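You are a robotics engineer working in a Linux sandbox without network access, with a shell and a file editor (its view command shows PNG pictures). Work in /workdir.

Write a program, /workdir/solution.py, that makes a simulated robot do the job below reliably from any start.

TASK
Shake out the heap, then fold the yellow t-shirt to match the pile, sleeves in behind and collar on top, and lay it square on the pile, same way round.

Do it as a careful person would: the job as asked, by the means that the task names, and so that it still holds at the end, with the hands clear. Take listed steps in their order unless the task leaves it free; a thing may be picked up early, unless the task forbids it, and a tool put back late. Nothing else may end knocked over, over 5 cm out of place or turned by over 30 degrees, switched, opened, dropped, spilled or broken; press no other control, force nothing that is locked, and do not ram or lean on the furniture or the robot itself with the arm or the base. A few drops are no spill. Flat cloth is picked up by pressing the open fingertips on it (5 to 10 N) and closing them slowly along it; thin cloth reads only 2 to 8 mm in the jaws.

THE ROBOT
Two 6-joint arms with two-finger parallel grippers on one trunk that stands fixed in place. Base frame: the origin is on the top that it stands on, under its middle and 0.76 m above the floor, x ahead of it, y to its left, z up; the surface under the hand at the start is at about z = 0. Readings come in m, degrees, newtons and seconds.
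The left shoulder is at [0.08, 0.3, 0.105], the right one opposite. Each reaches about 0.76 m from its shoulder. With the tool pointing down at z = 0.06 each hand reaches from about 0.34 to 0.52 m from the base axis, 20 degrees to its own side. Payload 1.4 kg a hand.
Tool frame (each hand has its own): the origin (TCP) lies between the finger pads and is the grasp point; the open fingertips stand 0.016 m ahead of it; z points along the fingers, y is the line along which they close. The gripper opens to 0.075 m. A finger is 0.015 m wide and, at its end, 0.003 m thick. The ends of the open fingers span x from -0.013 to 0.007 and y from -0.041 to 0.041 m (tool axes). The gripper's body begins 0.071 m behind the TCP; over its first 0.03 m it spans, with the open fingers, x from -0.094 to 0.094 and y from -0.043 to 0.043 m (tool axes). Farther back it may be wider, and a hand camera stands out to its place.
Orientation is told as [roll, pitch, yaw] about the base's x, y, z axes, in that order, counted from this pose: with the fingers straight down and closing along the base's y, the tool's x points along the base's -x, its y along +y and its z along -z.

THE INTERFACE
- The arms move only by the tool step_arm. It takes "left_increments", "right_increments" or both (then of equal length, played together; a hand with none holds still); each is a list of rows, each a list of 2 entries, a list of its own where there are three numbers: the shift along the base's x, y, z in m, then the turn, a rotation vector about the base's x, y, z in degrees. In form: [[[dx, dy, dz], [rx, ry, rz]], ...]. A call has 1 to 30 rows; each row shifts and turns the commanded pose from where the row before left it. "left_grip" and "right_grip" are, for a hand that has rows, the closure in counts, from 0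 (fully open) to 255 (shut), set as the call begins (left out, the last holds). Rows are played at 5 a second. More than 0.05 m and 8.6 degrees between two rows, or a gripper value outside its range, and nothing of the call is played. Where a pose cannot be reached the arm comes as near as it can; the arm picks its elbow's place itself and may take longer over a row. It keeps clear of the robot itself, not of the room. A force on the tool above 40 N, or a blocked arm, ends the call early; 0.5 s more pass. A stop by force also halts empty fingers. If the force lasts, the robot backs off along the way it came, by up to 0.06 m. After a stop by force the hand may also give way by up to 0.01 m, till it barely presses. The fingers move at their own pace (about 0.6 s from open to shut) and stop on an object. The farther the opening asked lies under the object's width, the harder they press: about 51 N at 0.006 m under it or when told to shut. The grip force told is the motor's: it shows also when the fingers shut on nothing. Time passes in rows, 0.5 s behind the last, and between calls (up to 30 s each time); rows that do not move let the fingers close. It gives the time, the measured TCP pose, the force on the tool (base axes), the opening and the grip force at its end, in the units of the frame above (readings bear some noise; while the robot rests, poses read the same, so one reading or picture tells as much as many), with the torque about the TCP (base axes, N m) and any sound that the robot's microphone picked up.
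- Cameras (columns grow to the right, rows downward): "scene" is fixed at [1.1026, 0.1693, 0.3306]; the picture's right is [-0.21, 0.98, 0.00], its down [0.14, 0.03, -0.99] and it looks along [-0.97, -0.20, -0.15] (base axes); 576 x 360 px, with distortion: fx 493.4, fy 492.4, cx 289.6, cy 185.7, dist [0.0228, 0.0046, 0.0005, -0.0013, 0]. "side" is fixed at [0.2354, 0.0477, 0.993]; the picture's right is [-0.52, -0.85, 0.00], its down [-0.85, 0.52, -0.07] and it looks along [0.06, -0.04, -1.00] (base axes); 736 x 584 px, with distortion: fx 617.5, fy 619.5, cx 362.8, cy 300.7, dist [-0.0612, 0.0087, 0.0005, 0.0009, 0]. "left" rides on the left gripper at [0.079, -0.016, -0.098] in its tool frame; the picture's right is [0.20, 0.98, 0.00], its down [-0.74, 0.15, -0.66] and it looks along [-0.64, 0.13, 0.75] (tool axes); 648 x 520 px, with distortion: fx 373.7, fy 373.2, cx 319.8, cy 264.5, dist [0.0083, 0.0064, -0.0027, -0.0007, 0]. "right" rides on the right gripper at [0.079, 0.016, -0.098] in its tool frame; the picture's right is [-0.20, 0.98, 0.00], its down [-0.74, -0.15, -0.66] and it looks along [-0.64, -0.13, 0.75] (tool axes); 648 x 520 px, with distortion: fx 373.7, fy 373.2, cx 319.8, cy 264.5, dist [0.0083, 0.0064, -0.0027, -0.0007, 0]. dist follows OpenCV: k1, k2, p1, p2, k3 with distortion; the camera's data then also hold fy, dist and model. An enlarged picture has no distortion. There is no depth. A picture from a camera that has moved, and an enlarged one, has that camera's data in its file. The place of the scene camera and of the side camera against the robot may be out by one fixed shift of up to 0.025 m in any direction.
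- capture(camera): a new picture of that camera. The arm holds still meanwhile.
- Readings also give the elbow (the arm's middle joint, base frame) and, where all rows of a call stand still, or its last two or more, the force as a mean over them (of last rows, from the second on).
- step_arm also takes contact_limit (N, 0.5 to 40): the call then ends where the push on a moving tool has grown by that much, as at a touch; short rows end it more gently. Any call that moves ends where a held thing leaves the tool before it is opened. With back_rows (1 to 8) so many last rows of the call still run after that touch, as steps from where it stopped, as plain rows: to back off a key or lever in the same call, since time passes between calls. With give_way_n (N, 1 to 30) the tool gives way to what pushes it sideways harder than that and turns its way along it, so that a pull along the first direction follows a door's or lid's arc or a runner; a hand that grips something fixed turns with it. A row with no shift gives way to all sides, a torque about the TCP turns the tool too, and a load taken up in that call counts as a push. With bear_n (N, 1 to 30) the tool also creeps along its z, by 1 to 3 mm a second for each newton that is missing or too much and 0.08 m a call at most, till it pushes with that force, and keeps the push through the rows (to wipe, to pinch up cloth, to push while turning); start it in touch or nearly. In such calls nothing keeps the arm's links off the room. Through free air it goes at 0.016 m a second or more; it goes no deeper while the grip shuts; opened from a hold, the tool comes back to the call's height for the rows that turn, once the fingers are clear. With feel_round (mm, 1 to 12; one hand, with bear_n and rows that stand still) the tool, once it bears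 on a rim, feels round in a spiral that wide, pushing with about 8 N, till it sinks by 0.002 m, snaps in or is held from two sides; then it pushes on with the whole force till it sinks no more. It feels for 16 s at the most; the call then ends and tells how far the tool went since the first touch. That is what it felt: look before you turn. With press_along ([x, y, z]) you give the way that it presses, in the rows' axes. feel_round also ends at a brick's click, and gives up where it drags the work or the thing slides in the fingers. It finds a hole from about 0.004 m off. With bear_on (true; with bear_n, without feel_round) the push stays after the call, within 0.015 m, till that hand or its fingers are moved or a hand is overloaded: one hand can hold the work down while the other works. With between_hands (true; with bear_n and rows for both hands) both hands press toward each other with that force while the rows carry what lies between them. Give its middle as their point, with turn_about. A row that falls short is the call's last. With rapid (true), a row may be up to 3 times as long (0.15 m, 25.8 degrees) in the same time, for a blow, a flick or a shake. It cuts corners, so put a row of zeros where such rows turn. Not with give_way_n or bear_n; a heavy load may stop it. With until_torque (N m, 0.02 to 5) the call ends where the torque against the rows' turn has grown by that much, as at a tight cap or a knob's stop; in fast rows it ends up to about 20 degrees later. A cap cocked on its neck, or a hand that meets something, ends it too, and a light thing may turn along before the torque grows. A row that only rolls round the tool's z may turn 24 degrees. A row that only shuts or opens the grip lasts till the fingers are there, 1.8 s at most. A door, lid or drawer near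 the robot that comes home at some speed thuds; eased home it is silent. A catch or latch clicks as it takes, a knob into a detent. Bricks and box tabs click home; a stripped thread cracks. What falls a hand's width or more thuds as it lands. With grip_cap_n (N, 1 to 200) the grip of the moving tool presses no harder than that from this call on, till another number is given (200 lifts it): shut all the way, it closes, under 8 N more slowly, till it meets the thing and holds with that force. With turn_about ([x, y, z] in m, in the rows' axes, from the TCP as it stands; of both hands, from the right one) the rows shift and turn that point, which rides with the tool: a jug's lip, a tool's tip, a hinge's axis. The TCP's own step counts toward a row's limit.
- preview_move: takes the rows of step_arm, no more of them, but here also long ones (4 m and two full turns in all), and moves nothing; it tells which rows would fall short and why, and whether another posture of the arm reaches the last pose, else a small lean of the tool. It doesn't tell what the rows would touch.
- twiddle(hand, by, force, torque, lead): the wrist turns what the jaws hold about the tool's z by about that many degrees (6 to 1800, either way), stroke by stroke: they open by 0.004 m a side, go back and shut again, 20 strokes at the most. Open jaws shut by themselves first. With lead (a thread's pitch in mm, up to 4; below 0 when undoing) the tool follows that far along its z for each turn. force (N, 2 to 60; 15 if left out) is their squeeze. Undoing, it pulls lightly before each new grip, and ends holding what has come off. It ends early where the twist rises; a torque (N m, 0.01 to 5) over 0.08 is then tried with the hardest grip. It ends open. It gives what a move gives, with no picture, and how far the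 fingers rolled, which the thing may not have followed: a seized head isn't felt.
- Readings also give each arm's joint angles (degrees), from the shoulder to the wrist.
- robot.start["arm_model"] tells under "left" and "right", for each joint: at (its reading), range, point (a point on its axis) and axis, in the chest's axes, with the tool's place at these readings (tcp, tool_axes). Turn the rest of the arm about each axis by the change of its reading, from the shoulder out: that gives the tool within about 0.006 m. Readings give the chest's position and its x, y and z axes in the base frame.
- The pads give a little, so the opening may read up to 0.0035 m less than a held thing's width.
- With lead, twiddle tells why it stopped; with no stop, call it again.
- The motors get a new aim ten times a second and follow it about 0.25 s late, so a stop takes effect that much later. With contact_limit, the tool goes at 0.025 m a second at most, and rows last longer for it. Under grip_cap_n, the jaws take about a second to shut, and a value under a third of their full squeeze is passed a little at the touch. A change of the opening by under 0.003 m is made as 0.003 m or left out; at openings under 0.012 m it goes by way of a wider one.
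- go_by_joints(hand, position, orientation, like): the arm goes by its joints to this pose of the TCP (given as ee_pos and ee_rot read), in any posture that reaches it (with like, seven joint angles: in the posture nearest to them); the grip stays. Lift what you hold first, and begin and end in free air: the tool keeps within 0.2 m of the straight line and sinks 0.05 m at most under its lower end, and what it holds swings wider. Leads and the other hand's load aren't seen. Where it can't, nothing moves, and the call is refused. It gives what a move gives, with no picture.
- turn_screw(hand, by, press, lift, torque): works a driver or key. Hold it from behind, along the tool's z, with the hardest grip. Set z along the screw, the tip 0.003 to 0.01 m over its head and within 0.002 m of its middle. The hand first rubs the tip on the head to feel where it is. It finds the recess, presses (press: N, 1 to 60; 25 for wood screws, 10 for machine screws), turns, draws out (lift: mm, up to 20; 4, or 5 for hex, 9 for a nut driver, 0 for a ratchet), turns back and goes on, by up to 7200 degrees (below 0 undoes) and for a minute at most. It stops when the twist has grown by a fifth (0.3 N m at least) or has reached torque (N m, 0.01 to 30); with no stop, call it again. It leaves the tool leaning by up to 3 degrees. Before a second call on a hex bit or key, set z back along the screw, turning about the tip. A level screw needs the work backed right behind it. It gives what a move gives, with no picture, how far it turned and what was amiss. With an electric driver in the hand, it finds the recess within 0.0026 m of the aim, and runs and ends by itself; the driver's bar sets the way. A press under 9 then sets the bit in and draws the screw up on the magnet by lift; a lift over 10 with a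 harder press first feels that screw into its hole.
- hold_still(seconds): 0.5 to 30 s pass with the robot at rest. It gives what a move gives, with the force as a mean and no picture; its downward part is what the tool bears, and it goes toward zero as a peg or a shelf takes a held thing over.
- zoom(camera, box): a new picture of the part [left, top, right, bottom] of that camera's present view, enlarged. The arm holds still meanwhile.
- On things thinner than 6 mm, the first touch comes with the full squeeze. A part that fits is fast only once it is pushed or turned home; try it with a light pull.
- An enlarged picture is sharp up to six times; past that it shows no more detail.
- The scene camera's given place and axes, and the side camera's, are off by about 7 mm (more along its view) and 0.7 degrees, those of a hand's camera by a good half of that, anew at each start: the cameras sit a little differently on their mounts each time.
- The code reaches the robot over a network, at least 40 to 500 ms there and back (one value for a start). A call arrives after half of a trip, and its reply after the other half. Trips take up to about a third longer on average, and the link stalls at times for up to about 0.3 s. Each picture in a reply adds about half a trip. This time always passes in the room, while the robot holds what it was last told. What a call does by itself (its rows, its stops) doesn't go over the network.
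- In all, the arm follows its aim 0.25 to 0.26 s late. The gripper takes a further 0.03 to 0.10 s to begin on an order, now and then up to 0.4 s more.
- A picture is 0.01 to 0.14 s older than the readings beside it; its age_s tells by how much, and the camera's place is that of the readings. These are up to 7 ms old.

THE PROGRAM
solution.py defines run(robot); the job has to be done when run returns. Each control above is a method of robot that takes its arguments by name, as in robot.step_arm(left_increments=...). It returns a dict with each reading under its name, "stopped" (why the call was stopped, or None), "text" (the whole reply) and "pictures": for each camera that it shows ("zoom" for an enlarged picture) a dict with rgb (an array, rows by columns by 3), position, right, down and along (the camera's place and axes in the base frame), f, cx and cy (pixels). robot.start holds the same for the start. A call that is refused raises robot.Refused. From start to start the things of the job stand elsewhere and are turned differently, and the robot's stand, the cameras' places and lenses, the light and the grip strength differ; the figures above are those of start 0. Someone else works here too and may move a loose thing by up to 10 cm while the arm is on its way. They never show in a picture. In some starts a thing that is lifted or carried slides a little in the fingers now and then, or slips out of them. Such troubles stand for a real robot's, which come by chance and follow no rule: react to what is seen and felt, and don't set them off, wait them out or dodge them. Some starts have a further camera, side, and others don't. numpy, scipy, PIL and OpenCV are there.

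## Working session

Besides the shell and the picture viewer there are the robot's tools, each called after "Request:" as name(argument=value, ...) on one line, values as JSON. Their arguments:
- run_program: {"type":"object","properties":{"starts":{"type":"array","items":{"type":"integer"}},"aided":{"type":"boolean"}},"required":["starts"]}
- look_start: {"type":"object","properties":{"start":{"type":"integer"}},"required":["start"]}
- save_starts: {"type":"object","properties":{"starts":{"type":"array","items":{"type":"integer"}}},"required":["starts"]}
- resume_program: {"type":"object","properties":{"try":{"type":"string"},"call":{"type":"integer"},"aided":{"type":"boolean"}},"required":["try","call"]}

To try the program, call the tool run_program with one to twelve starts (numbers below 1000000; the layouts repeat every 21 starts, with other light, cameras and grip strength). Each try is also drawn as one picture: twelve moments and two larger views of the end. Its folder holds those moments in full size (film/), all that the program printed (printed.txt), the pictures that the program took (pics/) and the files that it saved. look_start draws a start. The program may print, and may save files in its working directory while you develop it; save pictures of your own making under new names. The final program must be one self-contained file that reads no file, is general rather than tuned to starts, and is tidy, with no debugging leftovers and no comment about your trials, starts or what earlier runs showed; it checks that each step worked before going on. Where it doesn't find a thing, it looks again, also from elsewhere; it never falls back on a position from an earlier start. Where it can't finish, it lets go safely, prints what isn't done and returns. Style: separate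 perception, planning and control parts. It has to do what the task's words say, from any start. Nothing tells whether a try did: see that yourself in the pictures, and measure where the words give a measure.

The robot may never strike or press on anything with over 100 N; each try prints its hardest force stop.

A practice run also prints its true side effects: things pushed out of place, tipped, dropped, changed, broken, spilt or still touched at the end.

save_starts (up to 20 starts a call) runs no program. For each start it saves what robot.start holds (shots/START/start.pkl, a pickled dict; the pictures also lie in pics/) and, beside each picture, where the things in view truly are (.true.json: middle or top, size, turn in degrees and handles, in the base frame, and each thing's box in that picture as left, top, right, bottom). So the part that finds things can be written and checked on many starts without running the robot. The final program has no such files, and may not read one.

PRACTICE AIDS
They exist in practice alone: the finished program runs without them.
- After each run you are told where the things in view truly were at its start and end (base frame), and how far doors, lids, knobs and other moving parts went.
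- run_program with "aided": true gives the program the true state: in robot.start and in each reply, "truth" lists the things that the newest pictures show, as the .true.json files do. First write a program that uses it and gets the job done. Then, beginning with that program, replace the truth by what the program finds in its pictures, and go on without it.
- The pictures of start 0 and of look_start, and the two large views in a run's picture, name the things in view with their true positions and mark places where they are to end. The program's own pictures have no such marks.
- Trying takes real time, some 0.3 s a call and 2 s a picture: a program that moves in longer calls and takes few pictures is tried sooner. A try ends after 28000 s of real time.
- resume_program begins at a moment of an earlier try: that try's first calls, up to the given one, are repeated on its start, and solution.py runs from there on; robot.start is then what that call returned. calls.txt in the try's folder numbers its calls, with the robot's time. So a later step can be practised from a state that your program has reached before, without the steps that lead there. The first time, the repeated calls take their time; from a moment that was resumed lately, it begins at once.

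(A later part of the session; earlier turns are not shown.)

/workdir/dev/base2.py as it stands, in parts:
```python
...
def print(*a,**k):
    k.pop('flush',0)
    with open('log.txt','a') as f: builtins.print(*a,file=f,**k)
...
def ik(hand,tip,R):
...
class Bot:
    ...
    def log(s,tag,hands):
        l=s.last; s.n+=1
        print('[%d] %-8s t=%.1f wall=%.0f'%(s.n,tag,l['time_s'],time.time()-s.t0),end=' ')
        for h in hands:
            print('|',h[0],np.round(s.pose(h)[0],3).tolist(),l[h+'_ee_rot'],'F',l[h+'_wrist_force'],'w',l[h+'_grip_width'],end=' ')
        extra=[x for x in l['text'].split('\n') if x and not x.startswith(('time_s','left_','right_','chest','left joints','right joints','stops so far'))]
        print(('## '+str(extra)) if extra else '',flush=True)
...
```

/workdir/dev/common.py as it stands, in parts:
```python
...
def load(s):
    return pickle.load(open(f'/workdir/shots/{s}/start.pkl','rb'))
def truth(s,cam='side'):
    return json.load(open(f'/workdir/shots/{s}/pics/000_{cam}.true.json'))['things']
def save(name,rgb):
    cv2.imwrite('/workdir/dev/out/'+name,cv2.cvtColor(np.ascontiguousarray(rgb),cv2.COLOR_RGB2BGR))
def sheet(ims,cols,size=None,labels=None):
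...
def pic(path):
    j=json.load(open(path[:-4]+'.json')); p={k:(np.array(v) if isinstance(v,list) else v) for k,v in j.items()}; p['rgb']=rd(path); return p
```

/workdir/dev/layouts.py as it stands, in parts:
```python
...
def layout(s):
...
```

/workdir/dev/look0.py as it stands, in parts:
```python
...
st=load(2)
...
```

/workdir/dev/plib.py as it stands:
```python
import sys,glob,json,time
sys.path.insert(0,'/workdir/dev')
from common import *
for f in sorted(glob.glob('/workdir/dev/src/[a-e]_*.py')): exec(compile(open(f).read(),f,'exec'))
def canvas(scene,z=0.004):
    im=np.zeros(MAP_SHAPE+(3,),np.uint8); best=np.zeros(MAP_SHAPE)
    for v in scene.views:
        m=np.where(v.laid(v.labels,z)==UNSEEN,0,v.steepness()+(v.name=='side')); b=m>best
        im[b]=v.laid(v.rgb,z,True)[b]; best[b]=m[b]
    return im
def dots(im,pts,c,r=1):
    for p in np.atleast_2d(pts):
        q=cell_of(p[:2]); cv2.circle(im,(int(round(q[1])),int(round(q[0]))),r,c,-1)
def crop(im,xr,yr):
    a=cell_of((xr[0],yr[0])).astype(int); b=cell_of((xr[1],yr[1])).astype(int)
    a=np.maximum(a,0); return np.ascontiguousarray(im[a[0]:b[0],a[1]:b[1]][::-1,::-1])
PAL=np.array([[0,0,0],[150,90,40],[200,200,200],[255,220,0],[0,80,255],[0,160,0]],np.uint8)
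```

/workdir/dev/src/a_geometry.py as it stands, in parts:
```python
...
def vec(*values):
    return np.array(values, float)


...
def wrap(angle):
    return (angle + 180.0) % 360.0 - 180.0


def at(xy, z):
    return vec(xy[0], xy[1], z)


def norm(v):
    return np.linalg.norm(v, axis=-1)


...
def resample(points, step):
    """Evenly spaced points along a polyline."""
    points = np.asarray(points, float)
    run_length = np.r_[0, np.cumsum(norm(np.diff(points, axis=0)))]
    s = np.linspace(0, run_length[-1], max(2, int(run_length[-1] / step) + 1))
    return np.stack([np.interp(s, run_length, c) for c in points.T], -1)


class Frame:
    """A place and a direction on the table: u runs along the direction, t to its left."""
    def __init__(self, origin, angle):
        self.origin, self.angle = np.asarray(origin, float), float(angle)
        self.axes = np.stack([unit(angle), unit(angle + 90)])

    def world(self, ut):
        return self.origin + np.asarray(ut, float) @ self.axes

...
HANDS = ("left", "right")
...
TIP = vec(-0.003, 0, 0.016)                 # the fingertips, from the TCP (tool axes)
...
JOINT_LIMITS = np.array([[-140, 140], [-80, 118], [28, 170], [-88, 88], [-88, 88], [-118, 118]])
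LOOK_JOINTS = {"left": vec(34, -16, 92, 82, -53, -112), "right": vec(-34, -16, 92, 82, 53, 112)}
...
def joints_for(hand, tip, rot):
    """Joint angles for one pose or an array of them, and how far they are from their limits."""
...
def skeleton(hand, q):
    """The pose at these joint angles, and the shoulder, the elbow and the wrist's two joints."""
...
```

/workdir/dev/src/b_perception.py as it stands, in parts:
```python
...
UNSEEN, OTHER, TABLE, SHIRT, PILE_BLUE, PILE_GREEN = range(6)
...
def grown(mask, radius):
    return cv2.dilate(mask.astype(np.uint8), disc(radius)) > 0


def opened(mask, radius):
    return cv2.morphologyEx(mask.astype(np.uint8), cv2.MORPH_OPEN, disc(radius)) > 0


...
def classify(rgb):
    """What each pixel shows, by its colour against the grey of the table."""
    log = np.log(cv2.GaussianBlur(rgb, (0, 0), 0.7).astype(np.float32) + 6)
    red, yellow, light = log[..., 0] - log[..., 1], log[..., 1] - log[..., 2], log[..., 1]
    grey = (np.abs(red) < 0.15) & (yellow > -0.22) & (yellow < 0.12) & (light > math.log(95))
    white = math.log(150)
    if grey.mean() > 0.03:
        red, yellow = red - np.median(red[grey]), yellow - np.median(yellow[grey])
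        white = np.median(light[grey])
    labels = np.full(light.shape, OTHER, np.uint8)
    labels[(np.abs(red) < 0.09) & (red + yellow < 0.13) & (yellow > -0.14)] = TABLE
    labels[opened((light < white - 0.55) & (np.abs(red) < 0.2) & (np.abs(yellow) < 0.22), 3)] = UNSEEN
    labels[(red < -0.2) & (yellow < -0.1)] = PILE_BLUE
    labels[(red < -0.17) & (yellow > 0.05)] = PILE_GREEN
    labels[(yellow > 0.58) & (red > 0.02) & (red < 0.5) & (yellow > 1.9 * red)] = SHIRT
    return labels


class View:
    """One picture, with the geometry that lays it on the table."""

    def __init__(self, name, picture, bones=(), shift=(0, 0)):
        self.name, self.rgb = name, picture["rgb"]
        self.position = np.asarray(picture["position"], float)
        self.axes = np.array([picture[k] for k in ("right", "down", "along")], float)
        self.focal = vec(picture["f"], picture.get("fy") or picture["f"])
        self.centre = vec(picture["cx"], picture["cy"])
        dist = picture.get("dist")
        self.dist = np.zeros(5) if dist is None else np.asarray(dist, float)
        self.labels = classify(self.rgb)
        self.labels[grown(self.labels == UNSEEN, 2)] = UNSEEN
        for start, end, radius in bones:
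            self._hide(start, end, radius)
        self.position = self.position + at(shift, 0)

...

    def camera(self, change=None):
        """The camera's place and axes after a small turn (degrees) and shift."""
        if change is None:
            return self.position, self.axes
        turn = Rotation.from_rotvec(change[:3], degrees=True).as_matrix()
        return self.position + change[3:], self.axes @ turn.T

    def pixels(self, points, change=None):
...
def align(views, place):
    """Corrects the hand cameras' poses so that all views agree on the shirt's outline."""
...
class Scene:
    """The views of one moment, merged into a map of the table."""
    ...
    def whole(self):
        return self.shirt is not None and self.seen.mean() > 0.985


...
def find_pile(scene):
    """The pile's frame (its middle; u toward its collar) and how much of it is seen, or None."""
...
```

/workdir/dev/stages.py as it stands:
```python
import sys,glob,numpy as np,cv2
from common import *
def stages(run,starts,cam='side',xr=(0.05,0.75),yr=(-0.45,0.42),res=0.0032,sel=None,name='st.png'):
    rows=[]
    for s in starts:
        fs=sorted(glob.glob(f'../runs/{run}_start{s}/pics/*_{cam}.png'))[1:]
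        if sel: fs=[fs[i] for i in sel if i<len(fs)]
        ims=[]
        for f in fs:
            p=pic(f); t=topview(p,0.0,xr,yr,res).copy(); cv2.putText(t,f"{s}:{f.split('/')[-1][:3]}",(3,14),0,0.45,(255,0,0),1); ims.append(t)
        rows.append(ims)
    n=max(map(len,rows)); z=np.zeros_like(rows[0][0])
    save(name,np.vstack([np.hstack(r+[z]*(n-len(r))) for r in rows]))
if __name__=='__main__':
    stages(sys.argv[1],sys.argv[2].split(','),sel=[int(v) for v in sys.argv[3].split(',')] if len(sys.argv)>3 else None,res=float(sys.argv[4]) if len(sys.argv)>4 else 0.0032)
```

```bash
cd /workdir; ls shots | tr '\n' ' '; python3 -c "
import json
t=json.load(open('shots/0/pics/000_side.true.json'))
print(json.dumps(t)[:3000])
"; cut -c1-260 runs/006_start2/log.txt | head -50
```

```text
0 1 10 11 12 13 14 15 16 17 18 19 2 20 21 22 23 24 25 26 27 28 29 3 30 31 32 33 34 35 36 37 38 39 4 5 6 7 8 9 {"time_s": 0.0, "things": [{"name": "yellow t-shirt", "centre": [0.313, 0.003, 0.033], "corners": [[0.195, 0.041, 0.005], [0.214, -0.033, 0.042], [0.369, -0.06, 0.003], [0.421, 0.039, 0.005]], "top_z": 0.116, "own_corners": [[0.352, 0.069, 0.002], [0.328, 0.021, 0.001], [0.21, 0.028, 0.001], [0.405, 0.008, 0.001]], "lies_open": 0.19, "neck": [0.245, -0.041, 0.003], "box": [298, 239, 410, 370]}, {"name": "folded blue t-shirt", "centre": [0.313, -0.337, 0.031], "size": [0.189, 0.229, 0.021], "yaw": 136.0, "tilt": 0, "foot_top_z": [0.021, 0.042], "box": [462, 120, 602, 250]}, {"name": "folded green t-shirt", "centre": [0.307, -0.33, 0.01], "size": [0.189, 0.229, 0.021], "yaw": 133.0, "tilt": 0, "foot_top_z": [-0.002, 0.022], "box": [454, 146, 573, 257]}, {"name": "orange", "centre": [0.349, -0.659, 0.038], "size": [0.074, 0.074, 0.07], "yaw": 48.0, "tilt": 17, "foot_top_z": [-0.009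, 0.085], "box": [664, 40, 714, 88]}, {"name": "glass", "centre": [0.074, -0.478, 0.045], "size": [0.068, 0.065, 0.09], "yaw": 34.0, "tilt": 0, "foot_top_z": [0.0, 0.09], "box": [664, 235, 732, 282]}, {"name": "water carafe", "centre": [0.154, -0.593, 0.105], "size": [0.104, 0.101, 0.211], "yaw": 45.0, "tilt": 0, "foot_top_z": [0.0, 0.211], "box": [694, 135, 749, 218]}, {"name": "fruit bowl", "centre": [0.317, -0.677, 0.036], "size": [0.23, 0.219, 0.072], "yaw": 45.0, "tilt": 0, "foot_top_z": [0.0, 0.072], "box": [646, -4, 748, 136]}, {"name": "apple", "centre": [0.291, -0.704, 0.037], "size": [0.072, 0.07, 0.066], "yaw": 46.0, "tilt": 3, "foot_top_z": [0.002, 0.073], "box": [706, 55, 747, 102]}]}
variant 0
   grasp pose right [ 0.261 -0.02   0.   ] heading 141 tilt 0 (closing 51)
[1] go       t=4.9 wall=9 | r [0.261, -0.02, 0.132] [-0.3, 0.0, 140.8] F [1.1, 0.5, 2.8] w 0.0751 | l [0.25, 0.449, 0.269] [0.0, -29.7, 38.0] F [2.1, 1.2, 4.7] w 0.0751 
[2] over     t=6.2 wall=15 | r [0.262, -0.018, 0.013] [-0.2, 0.0, 141.6] F [-0.9, -5.5, 0.6] w 0.0401 
[3] bear     t=7.6 wall=40 | r [0.262, -0.017, 0.005] [-0.5, -0.1, 141.6] F [-0.1, -0.6, 3.0] w 0.0398 
[4] shut     t=10.0 wall=76 | r [0.266, -0.013, 0.004] [-2.0, -0.1, 141.8] F [-0.1, 1.2, 7.9] w 0.0044 
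[5] lift     t=15.5 wall=145 | r [0.323, 0.095, 0.51] [-14.3, -88.6, 73.0] F [-1.5, -1.1, -0.5] w 0.0041 
[6] lay      t=20.3 wall=209 | r [0.332, -0.38, 0.037] [-0.2, -1.2, -16.3] F [0.4, 0.7, 3.0] w 0.0041 
   TRUTH H [[0.434, -0.054, 0.002], [0.352, -0.144, 0.001]] S [[0.341, -0.378, 0.042], [0.347, 0.027, 0.001]] neck [0.261, -0.202, 0.002] c [0.352, -0.165, 0.017] top 0.056 open 0.36 corners [[0.358, -0.387, 0.039], [0.421, 0.008, 0.012], [0.352, 0.045, 0.009]
   grasp pose left [0.347 0.027 0.   ] heading -89 tilt 0 (closing 181)
[8] go       t=24.7 wall=259 | l [0.346, 0.027, 0.122] [3.2, -3.5, -88.2] F [-1.0, 1.7, 0.4] w 0.0751 
[9] over     t=25.9 wall=274 | l [0.348, 0.025, 0.014] [0.0, 0.1, -88.8] F [1.2, -1.1, 1.9] w 0.0401 
[10] bear     t=27.4 wall=289 | l [0.347, 0.026, 0.004] [0.0, 0.1, -88.8] F [1.0, -2.5, 3.9] w 0.0401 
[11] shut     t=29.0 wall=308 | l [0.348, 0.026, 0.003] [0.1, 0.1, -88.8] F [1.1, -2.0, 5.4] w 0.002 
[12] lift2    t=33.1 wall=351 | l [0.378, 0.114, 0.387] [0.0, -53.4, -31.0] F [1.7, -2.5, 6.0] w 0.002 | r [0.377, -0.297, 0.396] [1.5, -53.4, -0.9] F [-2.0, -1.2, -5.9] w 0.0041 
[13] shake    t=34.5 wall=370 | l [0.376, 0.113, 0.393] [-0.3, -55.0, -30.8] F [0.2, 0.4, 0.1] w 0.002 | r [0.376, -0.295, 0.402] [1.3, -54.7, -0.7] F [-0.3, -0.3, -0.3] w 0.0041 
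[14] lay2     t=38.4 wall=417 | l [0.203, 0.137, 0.035] [0.6, 1.3, -49.0] F [3.9, -3.1, -0.1] w 0.002 | r [0.211, -0.276, 0.043] [0.1, 0.7, 9.4] F [2.9, -0.2, 1.4] w 0.0041 ## ["right hand out of reach, approached as far as the arm can: row 16 (row 16: the arm
[15] open     t=40.0 wall=436 | l [0.202, 0.139, 0.103] [0.2, 0.4, -50.3] F [0.0, 0.0, -1.7] w 0.0299 | r [0.209, -0.276, 0.11] [-0.1, 0.7, 10.2] F [-1.0, -1.6, -3.3] w 0.0299 
   TRUTH H [[0.496, 0.053, 0.002], [0.476, -0.252, 0.011]] S [[0.199, -0.279, 0.011], [0.215, 0.137, 0.012]] neck [0.249, -0.079, 0.002] c [0.311, -0.088, 0.012] top 0.044 open 0.64 corners [[0.476, -0.252, 0.011], [0.496, 0.053, 0.002], [0.204, 0.151, 0.009],
   grasp pose left [0.481 0.046 0.   ] heading -4 tilt 10 (closing 86)
   grasp pose right [ 0.462 -0.243  0.   ] heading -4 tilt 0 (closing 86)
[17] go       t=42.7 wall=442 | l [0.48, 0.044, 0.101] [-3.2, -15.7, -3.2] F [-8.7, 5.8, -4.5] w 0.0299 | r [0.462, -0.243, 0.103] [0.8, -4.5, -3.2] F [-5.8, -1.1, -2.0] w 0.0299 
[18] over     t=44.2 wall=449 | l [0.481, 0.044, 0.013] [-0.1, -10.1, -3.8] F [-9.7, 7.1, -2.2] w 0.0401 | r [0.461, -0.243, 0.012] [-0.1, 0.1, -4.0] F [0.3, 0.3, 0.9] w 0.0401 
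[19] bear     t=45.7 wall=465 | l [0.483, 0.045, 0.007] [-0.1, -10.2, -3.6] F [1.2, -0.9, 2.4] w 0.0401 | r [0.461, -0.243, 0.002] [0.0, 0.0, -4.0] F [1.0, 1.1, 1.9] w 0.0401 
[20] shut     t=47.7 wall=487 | l [0.485, 0.041, 0.006] [-1.2, -10.8, -3.6] F [4.8, -3.2, 7.0] w 0.0027 | r [0.461, -0.241, 0.001] [0.6, -0.1, -4.4] F [3.6, 0.6, 6.5] w 0.0031 
[21] lift3    t=51.5 wall=526 | l [0.402, 0.061, 0.48] [-65.6, -52.3, 35.5] F [-3.3, 0.3, -8.0] w 0.0027 | r [0.4, -0.22, 0.484] [39.2, -69.8, -27.9] F [0.0, 1.1, 0.5] w 0.0031 
[22] shake    t=52.9 wall=542 | l [0.394, 0.065, 0.494] [-69.1, -53.0, 37.9] F [0.2, -0.2, 2.4] w 0.0027 | r [0.396, -0.222, 0.494] [42.4, -71.0, -30.7] F [0.1, 0.5, 0.1] w 0.0031 
   TRUTH H [[0.412, 0.067, 0.489], [0.392, -0.228, 0.502]] S [[0.283, -0.267, 0.171], [0.337, 0.103, 0.162]] neck [0.286, -0.093, 0.098] c [0.35, -0.087, 0.28] top 0.509 open 0.31 corners [[0.401, -0.225, 0.497], [0.412, 0.067, 0.489], [0.281, 0.091, 0.151], [
[24] lay3     t=58.4 wall=598 | l [0.218, 0.051, 0.013] [0.2, 0.6, 0.2] F [2.4, -1.2, 1.8] w 0.0024 | r [0.215, -0.214, 0.014] [0.2, 0.4, -0.1] F [5.0, 1.2, 0.2] w 0.0031 
[25] open     t=60.1 wall=616 | l [0.216, 0.057, 0.081] [0.4, 0.4, 0.2] F [-1.7, 3.0, -2.2] w 0.0303 | r [0.211, -0.216, 0.082] [-0.5, 0.4, -0.1] F [1.1, -1.4, -3.0] w 0.0299 
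[26] go       t=62.7 wall=624 | l [0.252, 0.448, 0.273] [0.2, -30.5, 38.0] F [-0.9, -2.4, -5.5] w 0.0303 | r [0.252, -0.449, 0.271] [0.2, -30.0, -38.0] F [-0.7, 2.9, -5.6] w 0.0299 
   TRUTH H [[0.24, 0.06, 0.025], [0.228, -0.218, 0.034]] S [[0.41, -0.233, 0.004], [0.459, 0.15, 0.008]] neck [0.556, -0.086, 0.003] c [0.364, -0.073, 0.006] top 0.038 open 0.76 corners [[0.196, -0.226, 0.022], [0.571, -0.14, 0.002], [0.463, 0.16, 0.013], [0.1
   in shirt frame [(np.float64(0.003), np.float64(0.139)), (np.float64(-0.003), np.float64(-0.139)), (np.float64(0.179), np.float64(-0.15)), (np.float64(0.22), np.float64(0.234)), (np.float64(0.322), np.float64(-0.0))]
   grasp pose right [ 0.386 -0.207  0.   ] heading -1 tilt 0 (closing 89)
[29] go       t=65.7 wall=631 | r [0.383, -0.21, 0.081] [-0.3, -0.1, -1.3] F [-7.1, -2.9, -2.0] w 0.0299 
[30] over     t=66.7 wall=637 | r [0.389, -0.206, 0.015] [-0.2, -0.4, -1.3] F [0.6, 0.3, 1.8] w 0.0398 
[31] bear     t=68.2 wall=654 | r [0.389, -0.206, 0.006] [-0.1, -0.6, -1.3] F [-4.2, -1.4, 1.7] w 0.0398 
[32] shut     t=74.2 wall=726 | r [0.389, -0.203, 0.004] [0.9, -1.1, -1.4] F [-0.2, 0.2, 7.3] w 0.0031 
[33] fold     t=76.5 wall=754 | r [0.384, -0.139, 0.007] [-0.9, 1.0, -1.2] F [-0.5, -1.6, 4.4] w 0.0031 
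[34] open     t=78.1 wall=774 | r [0.387, -0.138, 0.065] [-0.3, 0.1, -1.2] F [-2.4, -1.8, -2.4] w 0.0299 
[35] go       t=80.5 wall=785 | r [0.25, -0.448, 0.271] [-0.1, -30.1, -37.8] F [0.1, -1.2, -1.7] w 0.0299 
   TRUTH H [[0.242, 0.058, 0.025], [0.24, -0.204, 0.038]] S [[0.386, -0.206, 0.021], [0.459, 0.149, 0.008]] neck [0.553, -0.09, 0.003] c [0.364, -0.069, 0.007] top 0.04 open 0.71 corners [[0.214, -0.225, 0.005], [0.566, -0.145, 0.002], [0.463, 0.159, 0.014], [
   grasp pose right [ 0.246 -0.214  0.   ] heading -1 tilt 0 (closing 89)
[38] go       t=83.5 wall=794 | r [0.246, -0.215, 0.083] [0.2, -0.3, -1.6] F [-0.4, -0.6, 2.2] w 0.0299 
[39] over     t=84.6 wall=798 | r [0.246, -0.214, 0.014] [0.1, -0.3, -1.1] F [1.0, 0.2, 3.0] w 0.0398 
[40] bear     t=86.0 wall=810 | r [0.245, -0.214, 0.005] [0.0, 0.0, -1.1] F [0.3, 0.2, 4.5] w 0.0398 
[41] shut     t=87.9 wall=828 | r [0.246, -0.211, 0.004] [1.0, 0.0, -1.2] F [0.6, -0.4, 7.4] w 0.002 
[42] fold     t=90.1 wall=847 | r [0.248, -0.122, 0.009] [-0.7, 0.3, -1.3] F [1.9, -0.4, 2.5] w 0.002 
[43] open     t=91.8 wall=861 | r [0.248, -0.125, 0.074] [-0.8, 0.3, -1.3] F [-1.5, 0.7, -3.8] w 0.0299 
[44] go       t=94.2 wall=865 | r [0.25, -0.447, 0.272] [0.0, -30.1, -37.3] F [1.0, -2.9, 2.3] w 0.0299 
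```

```bash
cd /workdir/dev; python3 stages.py 006 2,4,5,6 0,1,2,3,5,7 0.0036; python3 -c "
import cv2; print(cv2.imread('out/st.png').shape)"
```

```text
(780, 1452, 3)
```

View /workdir/dev/out/st.png

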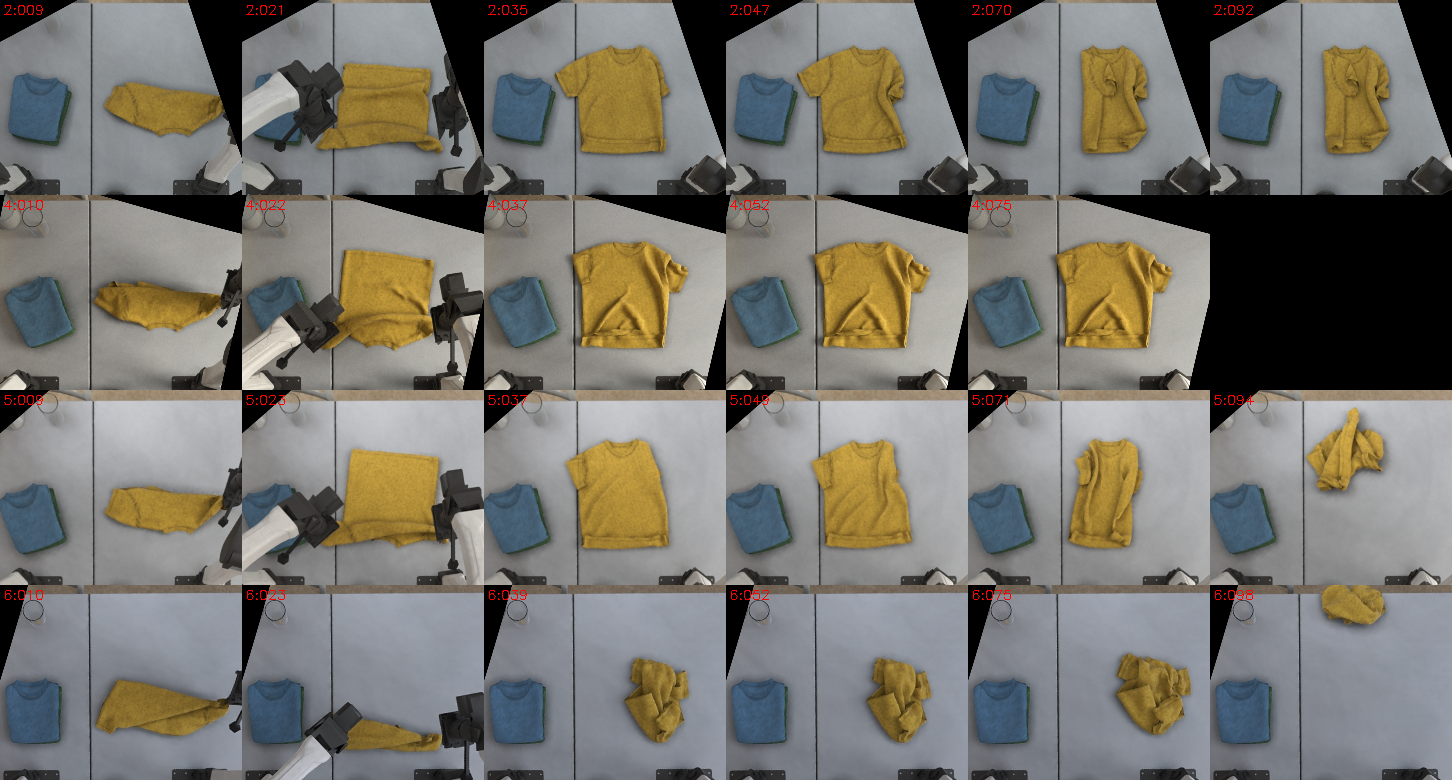

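View /workdir/start0/pics/000_side.png

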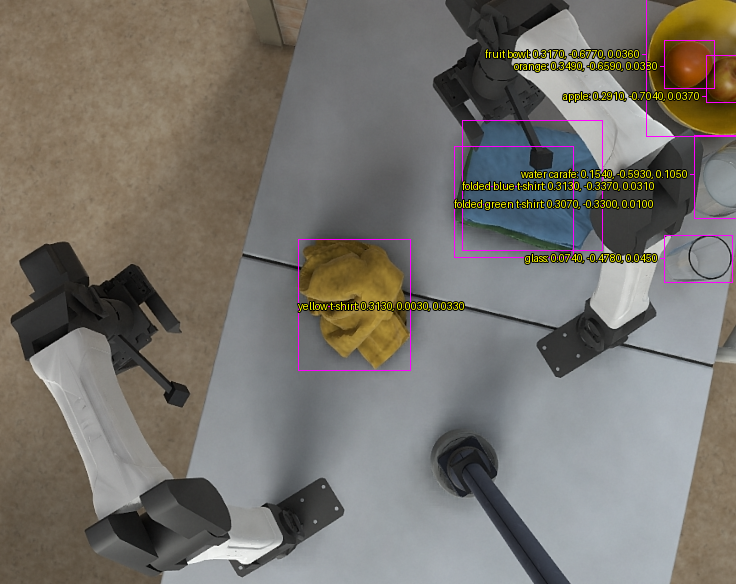

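```bash
cd /workdir/dev; ls ../runs/007_start0/pics; cat ../runs/007_start0/pics/002_left.json; echo; python3 -c "
from plib import *
ims=[]
for s in (0,8,9):
    for f in ('002_left','003_right','004_side'):
        p=pic(f'../runs/007_start{s}/pics/{f}.png'); v=View(f[4:],p)
        ims.append(p['rgb']); ims.append(PAL[v.labels])
save('a.png',sheet(ims,6,(260,208)))
"
```

```text
000_left.json
000_left.png
000_right.json
000_right.png
000_scene.json
000_scene.png
000_side.json
000_side.png
002_left.json
002_left.png
003_right.json
003_right.png
004_side.json
004_side.png
007_left.json
007_left.png
008_right.json
008_right.png
010_left.json
010_left.png
011_right.json
011_right.png
{"position": [0.3254, 0.3329, 0.4706], "right": [-0.5917, -0.8006, 0.0945], "down": [-0.7924, 0.5558, -0.2512], "along": [0.1486, -0.2234, -0.9633], "f": 373.7, "cx": 319.8, "cy": 264.5, "fy": 373.2, "dist": [0.0083, 0.0064, -0.0027, -0.0007, 0], "model": "radial", "age_s": 0.038}
```

View /workdir/dev/out/a.png

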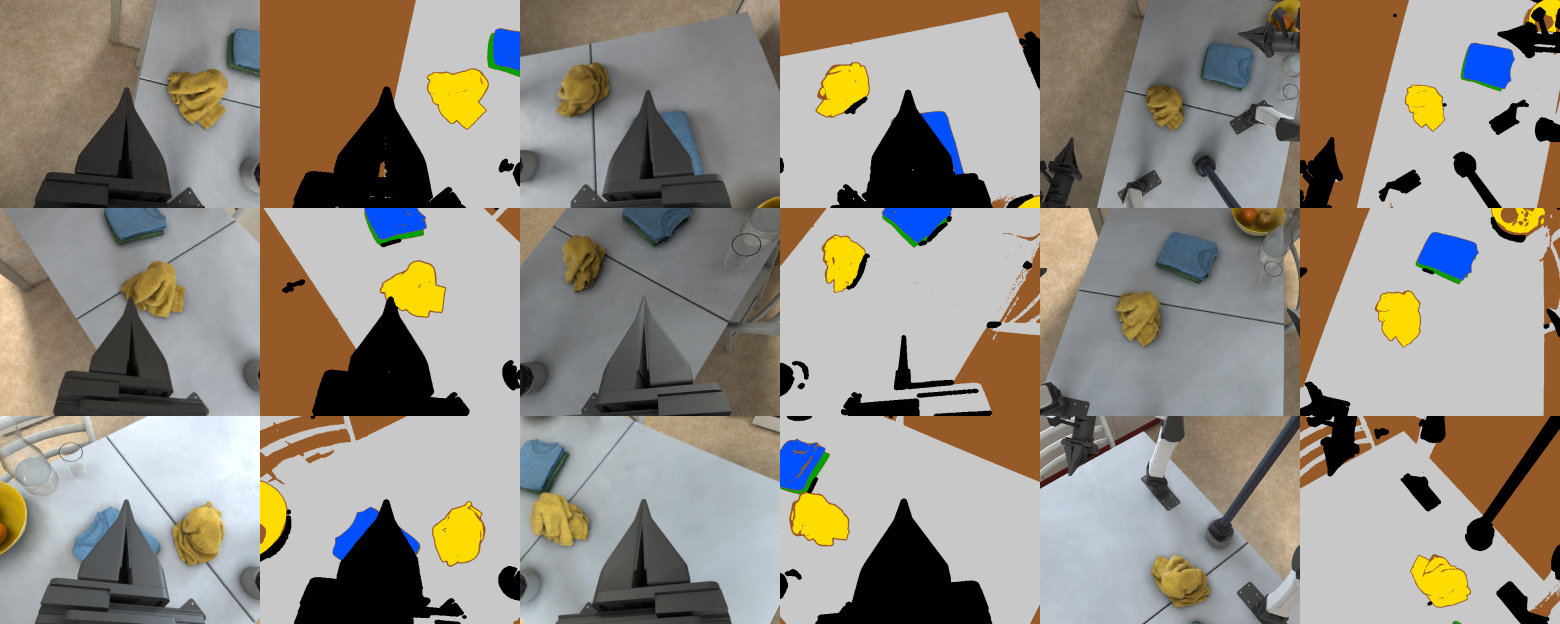

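```bash
cd /workdir/dev; cat > /tmp/fg.py <<'E'
from plib import *
def hulls(w):
    out=[]
    for s in (-1,1):
        out.append([(x,s*(w/2+y),z) for z,xs,ys in ((0.0185,(-0.013,0.009),(-0.002,0.005)),(-0.05,(0,0.022),(-0.002,0.023)),(-0.066,(0,0.026),(-0.002,0.024))) for x in xs for y in ys])
    out.append([(x,y,z) for x in (-0.02,0.036) for y in (-0.05,0.05) for z in (-0.066,-0.078)])
    return out
ims=[]
for s,f,w in ((0,'000_left',0.075),(0,'002_left',0),(8,'003_right',0),(8,'000_right',0.075)):
    p=pic(f'../runs/007_start{s}/pics/{f}.png'); h=f[4:]
    # tool pose from camera
    sg=SIDE[h]; ax=np.array([[0.20*sg,0.98,0],[-0.74,0.15*sg,-0.66],[-0.64,0.13*sg,0.75]])
    C=np.array([p[k] for k in ('right','down','along')]); U,_,Vt=np.linalg.svd(C.T@ax); R=U@Vt
    t=p['position']-R@vec(0.079,-0.016*sg,-0.098)
    v=View(h,p); im=p['rgb'].copy()
    for H in hulls(w):
        uv=v.pixels(t+np.array(H)@R.T); cv2.polylines(im,[cv2.convexHull(uv.astype(np.int32))],True,(255,0,0),1)
    ims.append(im)
save('a.png',sheet(ims,2))
E
python3 /tmp/fg.py 2>&1 | tail -3 || true; cp /tmp/fg.py ./fg.py; python3 fg.py
```

```text
  File "/tmp/fg.py", line 1, in <module>
    from plib import *
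ModuleNotFoundError: No module named 'plib'
```

View /workdir/dev/out/a.png

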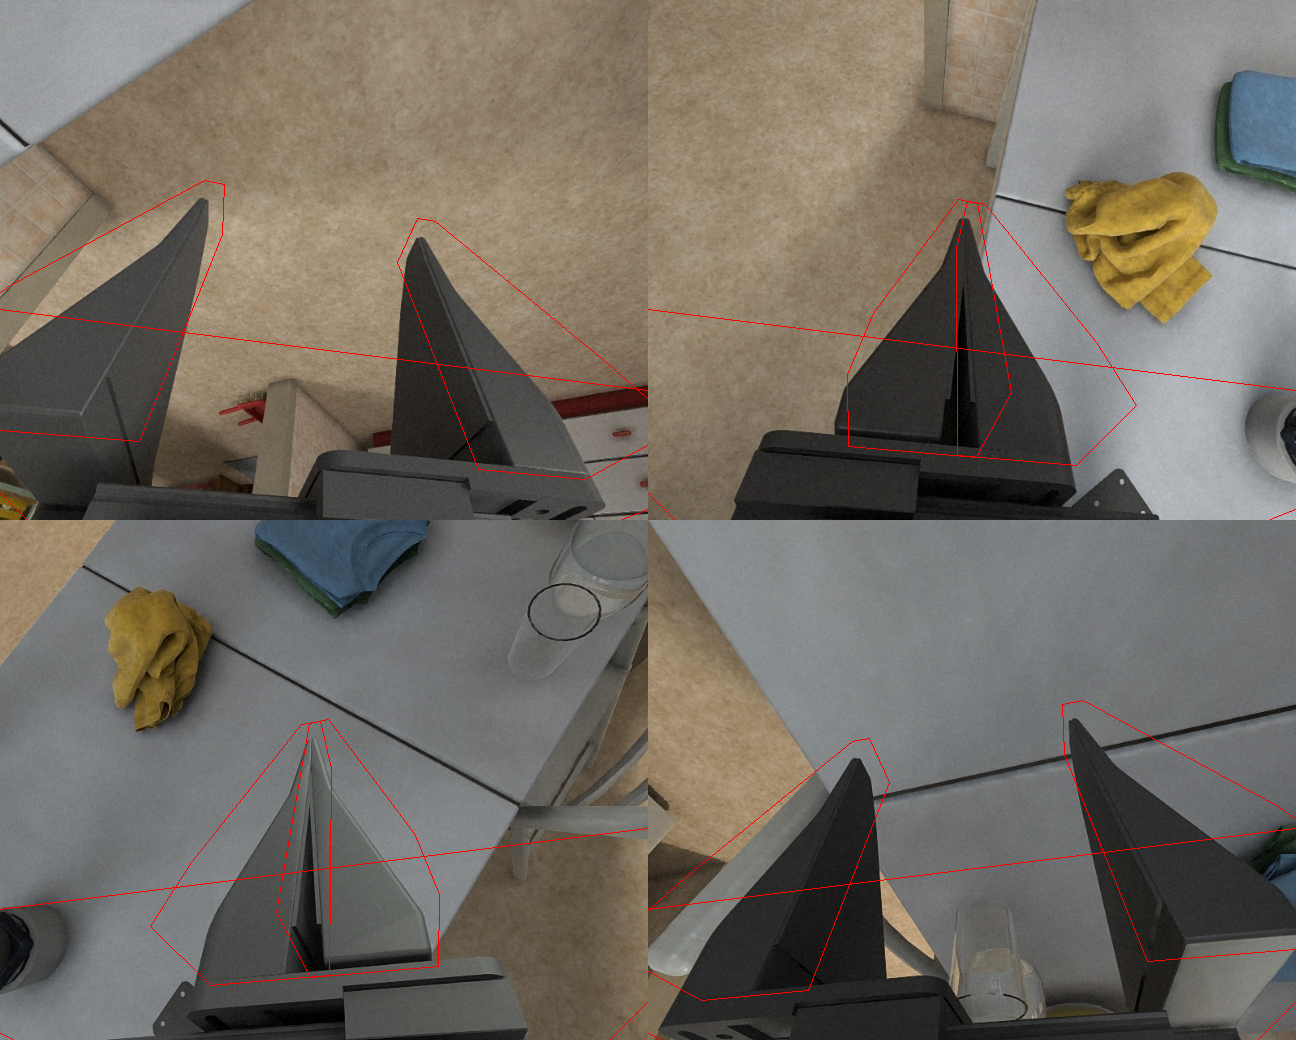

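```bash
cd /workdir/dev; python3 - <<'E'
import re
p='src/b_perception.py'; s=open(p).read()
s=s.replace("""    labels[opened((light < white - 0.55) & (np.abs(red) < 0.2) & (np.abs(yellow) < 0.22), 3)] = UNSEEN
""","")
s=s.replace("""    white = math.log(150)
    if grey.mean() > 0.03:
        red, yellow = red - np.median(red[grey]), yellow - np.median(yellow[grey])
        white = np.median(light[grey])
""","""    if grey.mean() > 0.03:
        red, yellow = red - np.median(red[grey]), yellow - np.median(yellow[grey])
""")
s=s.replace("def __init__(self, name, picture, bones=(), shift=(0, 0)):","def __init__(self, name, picture, bodies=(), shift=(0, 0)):")
a=s.index("        self.labels[grown(self.labels == UNSEEN, 2)] = UNSEEN"); b=s.index("    def camera(self, change=None):")
s=s[:a]+'''        for body in bodies:
            self._hide(body)
        self.position = self.position + at(shift, 0)

    def _hide(self, body):
        """Marks what a part of the robot may cover as unseen, unless it is plainly cloth."""
        body = body[(body - self.position) @ self.axes[2] > 0.02]
        if len(body) > 2:
            cover = np.zeros(self.labels.shape, np.uint8)
            cv2.fillConvexPoly(cover, cv2.convexHull(self.pixels(body).astype(np.int32)), 1)
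            self.labels[(cover > 0) & (self.labels < SHIRT)] = UNSEEN

'''+s[b:]
open(p,'w').write(s)
p='src/a_geometry.py'; s=open(p).read()
s+='''

def finger_bodies(pose, opening):
    """Points whose convex hulls hold the two fingers and the front of the gripper."""
    sections = ((0.0185, (-0.013, 0.009), 0.005), (-0.05, (-0.022, 0.019), 0.021), (-0.07, (-0.025, 0.021), 0.024))
    parts = [[(x, side * (opening / 2 + y), z) for z, xs, wide in sections for x in xs for y in (-0.002, wide)]
             for side in (1, -1)]
    parts.append([(x, y, z) for x in (-0.02, 0.024) for y in (-0.047, 0.047) for z in (-0.069, -0.085)])
    return [pose.tip + (np.array(part) - TIP) @ pose.rot.T for part in parts]


def arm_bodies(hand, pose):
    """Points whose convex hulls hold an arm's links, its gripper and its camera."""
    shoulder, elbow, flex, wrist = skeleton(hand, joints_for(hand, *pose)[0])[1]
    palm, camera = (pose.tip + pose.rot @ p for p in (vec(0, 0, -0.1), vec(0.082, 0, -0.114)))
    ball = np.array([d for d in np.ndindex(3, 3, 3) if d != (1, 1, 1)]) - 1.0
    ball /= norm(ball)[:, None]
    links = ((shoulder, elbow, 0.06), (elbow, flex, 0.06), (flex, wrist, 0.06), (wrist, palm, 0.065),
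             (palm, camera, 0.03))
    return [np.vstack([start + radius * ball, end + radius * ball]) for start, end, radius in links]
'''
open(p,'w').write(s)
E
cat > t1.py <<'E'
from plib import *
import base2
rng=np.random.default_rng(0); err=0
for i in range(200):
    h=HANDS[i%2]; q=rng.uniform(JOINT_LIMITS[:,0]*0.6,JOINT_LIMITS[:,1]*0.6); q[2]=rng.uniform(40,150)
    pose,pts=skeleton(h,q); q2,m=joints_for(h,*pose); q3=base2.ik(h,*pose)
    if q3 is not None: err=max(err,np.abs(wrap(q2-q3)).max())
print('ik err',err)
print(skeleton('left',LOOK_JOINTS['left']))
ims=[]
look={h:skeleton(h,LOOK_JOINTS[h])[0] for h in HANDS}
for s in (0,1,4,8,9,11,13,14,17):
    T=json.load(open(f'../runs/007_start{s}/truth.json')); vs=[]
    fs=sorted(glob.glob(f'../runs/007_start{s}/pics/*.png'))[4:7]
    for f in fs:
        n=f.split('_')[-1][:-4]; p=pic(f)
        bodies=sum([finger_bodies(look[h],0)+(arm_bodies(h,look[h]) if h!=n else []) for h in HANDS],[])
        vs.append(View(n,p,bodies))
    c=np.array(T['yellow t-shirt']['centre'][:2])
    out=[]
    for use in (vs[:2],vs):
        t=time.process_time(); align(use,c); t1=time.process_time(); sc=Scene(use,c); t2=time.process_time(); pl=find_pile(sc); t3=time.process_time()
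        b=T.get('folded blue t-shirt')
        print(s,len(use),'whole',sc.whole(),'c',(sc.centre-c).round(3),'pile',pl and ((pl.frame.origin-b['centre'][:2]).round(3),round(wrap(pl.frame.angle-b['yaw']-90)),round(pl.seen,2),np.round(pl.marks,3)),'t %.1f %.1f %.1f'%(t1-t,t2-t1,t3-t2))
        if len(use)==2:
            im=canvas(sc); dots(im,sc.border,(255,0,0),0)
            if pl: dots(im,pl.frame.world(resample([(.1145,.0945),(-.1145,.0945),(-.1145,-.0945),(.1145,-.0945),(.1145,0)],0.004)),(255,255,0),0)
            ims.append(crop(im,(0,0.9),(-0.6,0.6)))
save('a.png',sheet(ims,3,(480,360)))
E
python3 t1.py
```

```text
ik err 1.1368683772161603e-13
(Pose(tip=array([0.35492698, 0.29572046, 0.33976992]), rot=array([[ 0.37000851, -0.67954443,  0.63349275],
       [-0.42348749, -0.73029295, -0.53603223],
       [ 0.82689301, -0.06993976, -0.55799317]])), array([[0.07658075, 0.31118386, 0.105     ],
       [0.01625313, 0.27049236, 0.35877309],
       [0.20128924, 0.3953008 , 0.47620107],
       [0.2242709 , 0.41080212, 0.40758946]]))
0 2 whole True c [-0.013  0.028] pile (array([0.004, 0.059]), -98, np.float64(0.46), array([0., 0.])) t 0.1 0.1 0.2
0 3 whole True c [-0.004  0.014] pile (array([-0.008,  0.015]), 5, np.float64(0.81), array([0.009, 0.082])) t 0.2 0.2 0.3
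1 2 whole True c [-0.028  0.003] pile (array([-0.031,  0.055]), 94, np.float64(0.42), array([0.009, 0.   ])) t 0.2 0.1 0.3
1 3 whole True c [-0.014  0.01 ] pile (array([-0.019,  0.008]), -180, np.float64(0.59), array([0.009, 0.   ])) t 0.3 0.2 0.3
4 2 whole True c [-0.035 -0.017] pile (array([-0.054, -0.021]), -88, np.float64(0.63), array([0.   , 0.018])) t 0.2 0.1 0.3
4 3 whole True c [0.004 0.003] pile (array([0.005, 0.015]), -3, np.float64(0.83), array([0.08 , 0.007])) t 0.3 0.2 0.3
8 2 whole True c [-0.035  0.01 ] pile (array([-0.044,  0.029]), 8, np.float64(0.65), array([0.001, 0.067])) t 0.1 0.1 0.3
8 3 whole True c [ 0.005 -0.   ] pile (array([ 0.004, -0.011]), -2, np.float64(0.87), array([0.012, 0.067])) t 0.3 0.2 0.3
9 2 whole True c [-0.032 -0.013] pile (array([-0.024, -0.037]), -3, np.float64(0.76), array([0.043, 0.003])) t 0.1 0.1 0.3
9 3 whole True c [ 0.001 -0.006] pile (array([ 0.005, -0.026]), 0, np.float64(0.74), array([0.038, 0.003])) t 0.3 0.2 0.3
11 2 whole True c [0.002 0.084] pile None t 0.1 0.1 0.1
11 3 whole True c [-0.005 -0.   ] pile (array([-0.005, -0.004]), 5, np.float64(0.83), array([0.009, 0.08 ])) t 0.3 0.2 0.3
13 2 whole True c [ 0.    -0.001] pile (array([-0.021, -0.009]), -176, np.float64(0.31), array([0.005, 0.   ])) t 0.2 0.1 0.2
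13 3 whole True c [-0.008 -0.   ] pile (array([-0.   , -0.016]), -1, np.float64(0.82), array([0.01 , 0.077])) t 0.3 0.2 0.3Traceback (most recent call last):
  File "/workdir/dev/t1.py", line 24, in <module>
    print(s,len(use),'whole',sc.whole(),'c',(sc.centre-c).round(3),'pile',pl and ((pl.frame.origin-b['centre'][:2]).round(3),round(wrap(pl.frame.angle-b['yaw']-90)),round(pl.seen,2),np.round(pl.marks,3)),'t %.1f %.1f %.1f'%(t1-t,t2-t1,t3-t2))
                                                                                                   ~^^^^^^^^^^
TypeError: 'NoneType' object is not subscriptable
```

View /workdir/dev/out/a.png

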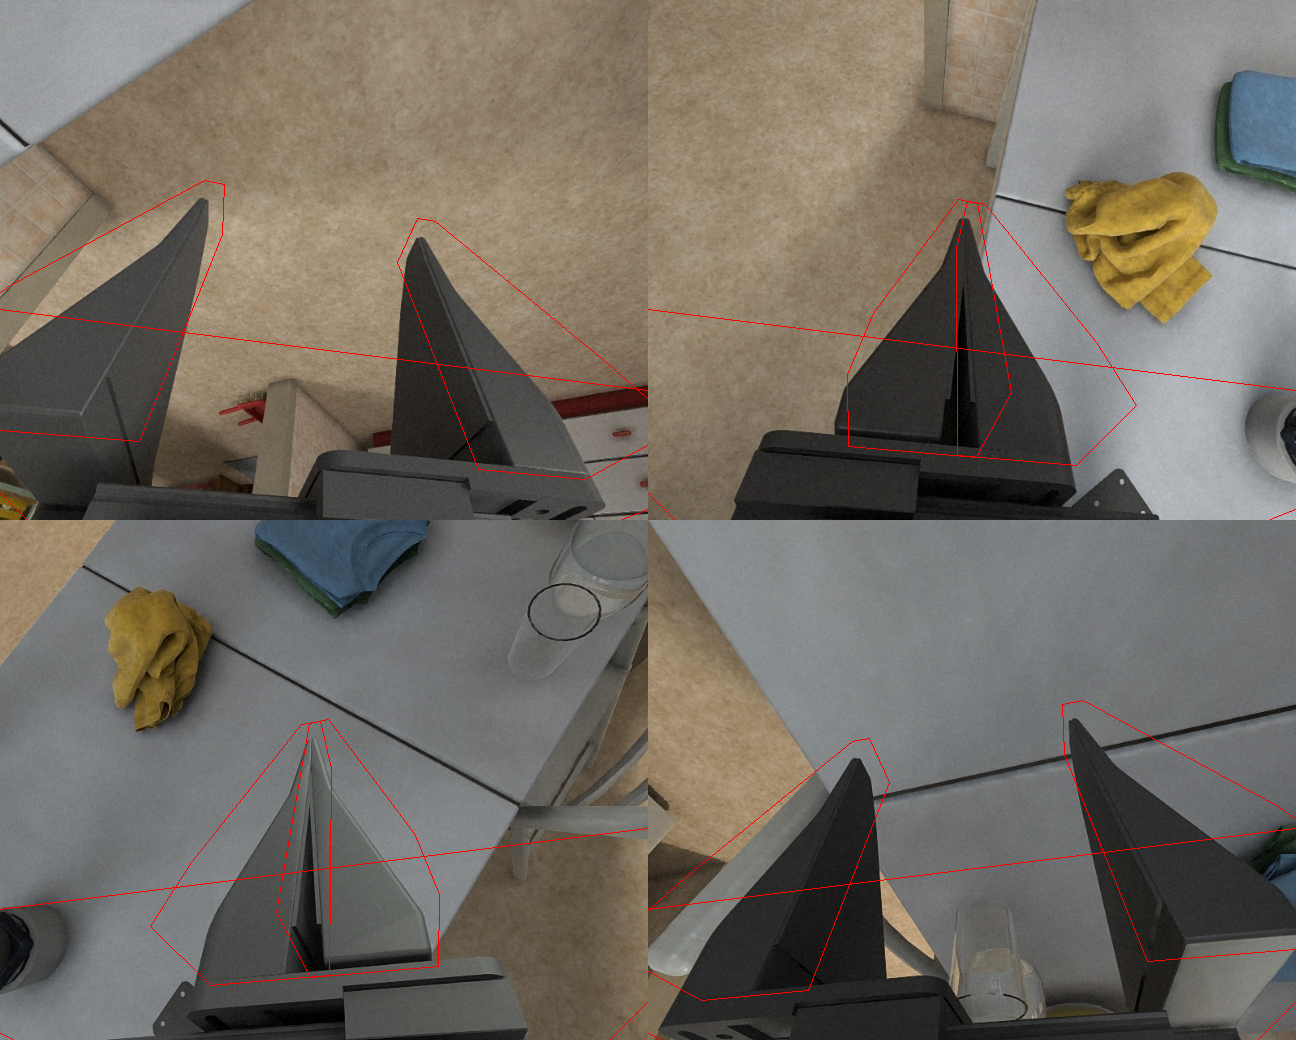

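```bash
cd /workdir/dev; cat > t2.py <<'E'
from plib import *
ims=[]
for f in ['006_start2/pics/035_side','006_start4/pics/037_side','006_start5/pics/037_side','006_start6/pics/039_side','007_start0/pics/004_side','007_start8/pics/004_side','007_start11/pics/004_side','007_start13/pics/004_side']:
    s=int(f.split('/')[0][9:]); p=pic('../runs/'+f+'.png')
    from layouts import layout
    b=layout(s)[1]['folded blue t-shirt']; F=Frame(b['centre'][:2],b['yaw']+90)
    v=View('side',p); sc=Scene([v],vec(0.35,0)); pl=find_pile(sc); F2=pl.frame
    print(s,(F2.origin-F.origin).round(3),round(wrap(F2.angle-F.angle),1),round(pl.seen,2),np.round(pl.marks,3))
    U,Tt=np.meshgrid(np.arange(0.15,-0.15,-0.0008),np.arange(0.15,-0.15,-0.0008),indexing='ij')
    W=F2.world(np.dstack([U,Tt])); uv=v.pixels(np.dstack([W,np.full(U.shape,0.038)])).astype(np.float32)
    im=cv2.remap(p['rgb'],uv[...,0],uv[...,1],cv2.INTER_CUBIC)
    cv2.rectangle(im,(int((0.15-0.0945)/0.0008),int((0.15-0.1145)/0.0008)),(int((0.15+0.0945)/0.0008),int((0.15+0.1145)/0.0008)),(255,0,0),1)
    ims.append(im)
save('a.png',sheet(ims,4))
E
python3 t2.py
```

```text
2 [0.015 0.006] -3.0 0.86 [0.012 0.082]
4 [0.005 0.015] -3.0 0.83 [0.086 0.012]
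5 [-0.012  0.002] -3.4 0.82 [0.084 0.012]
6 [-0.004  0.013] -1.9 0.84 [0.076 0.008]
0 [-0.008  0.015] 4.6 0.81 [0.009 0.082]
8 [ 0.004 -0.011] -2.5 0.87 [0.012 0.067]
11 [-0.005 -0.004] 4.8 0.83 [0.009 0.08 ]
13 [-0.005 -0.005] 7.3 0.82 [0.008 0.073]
```

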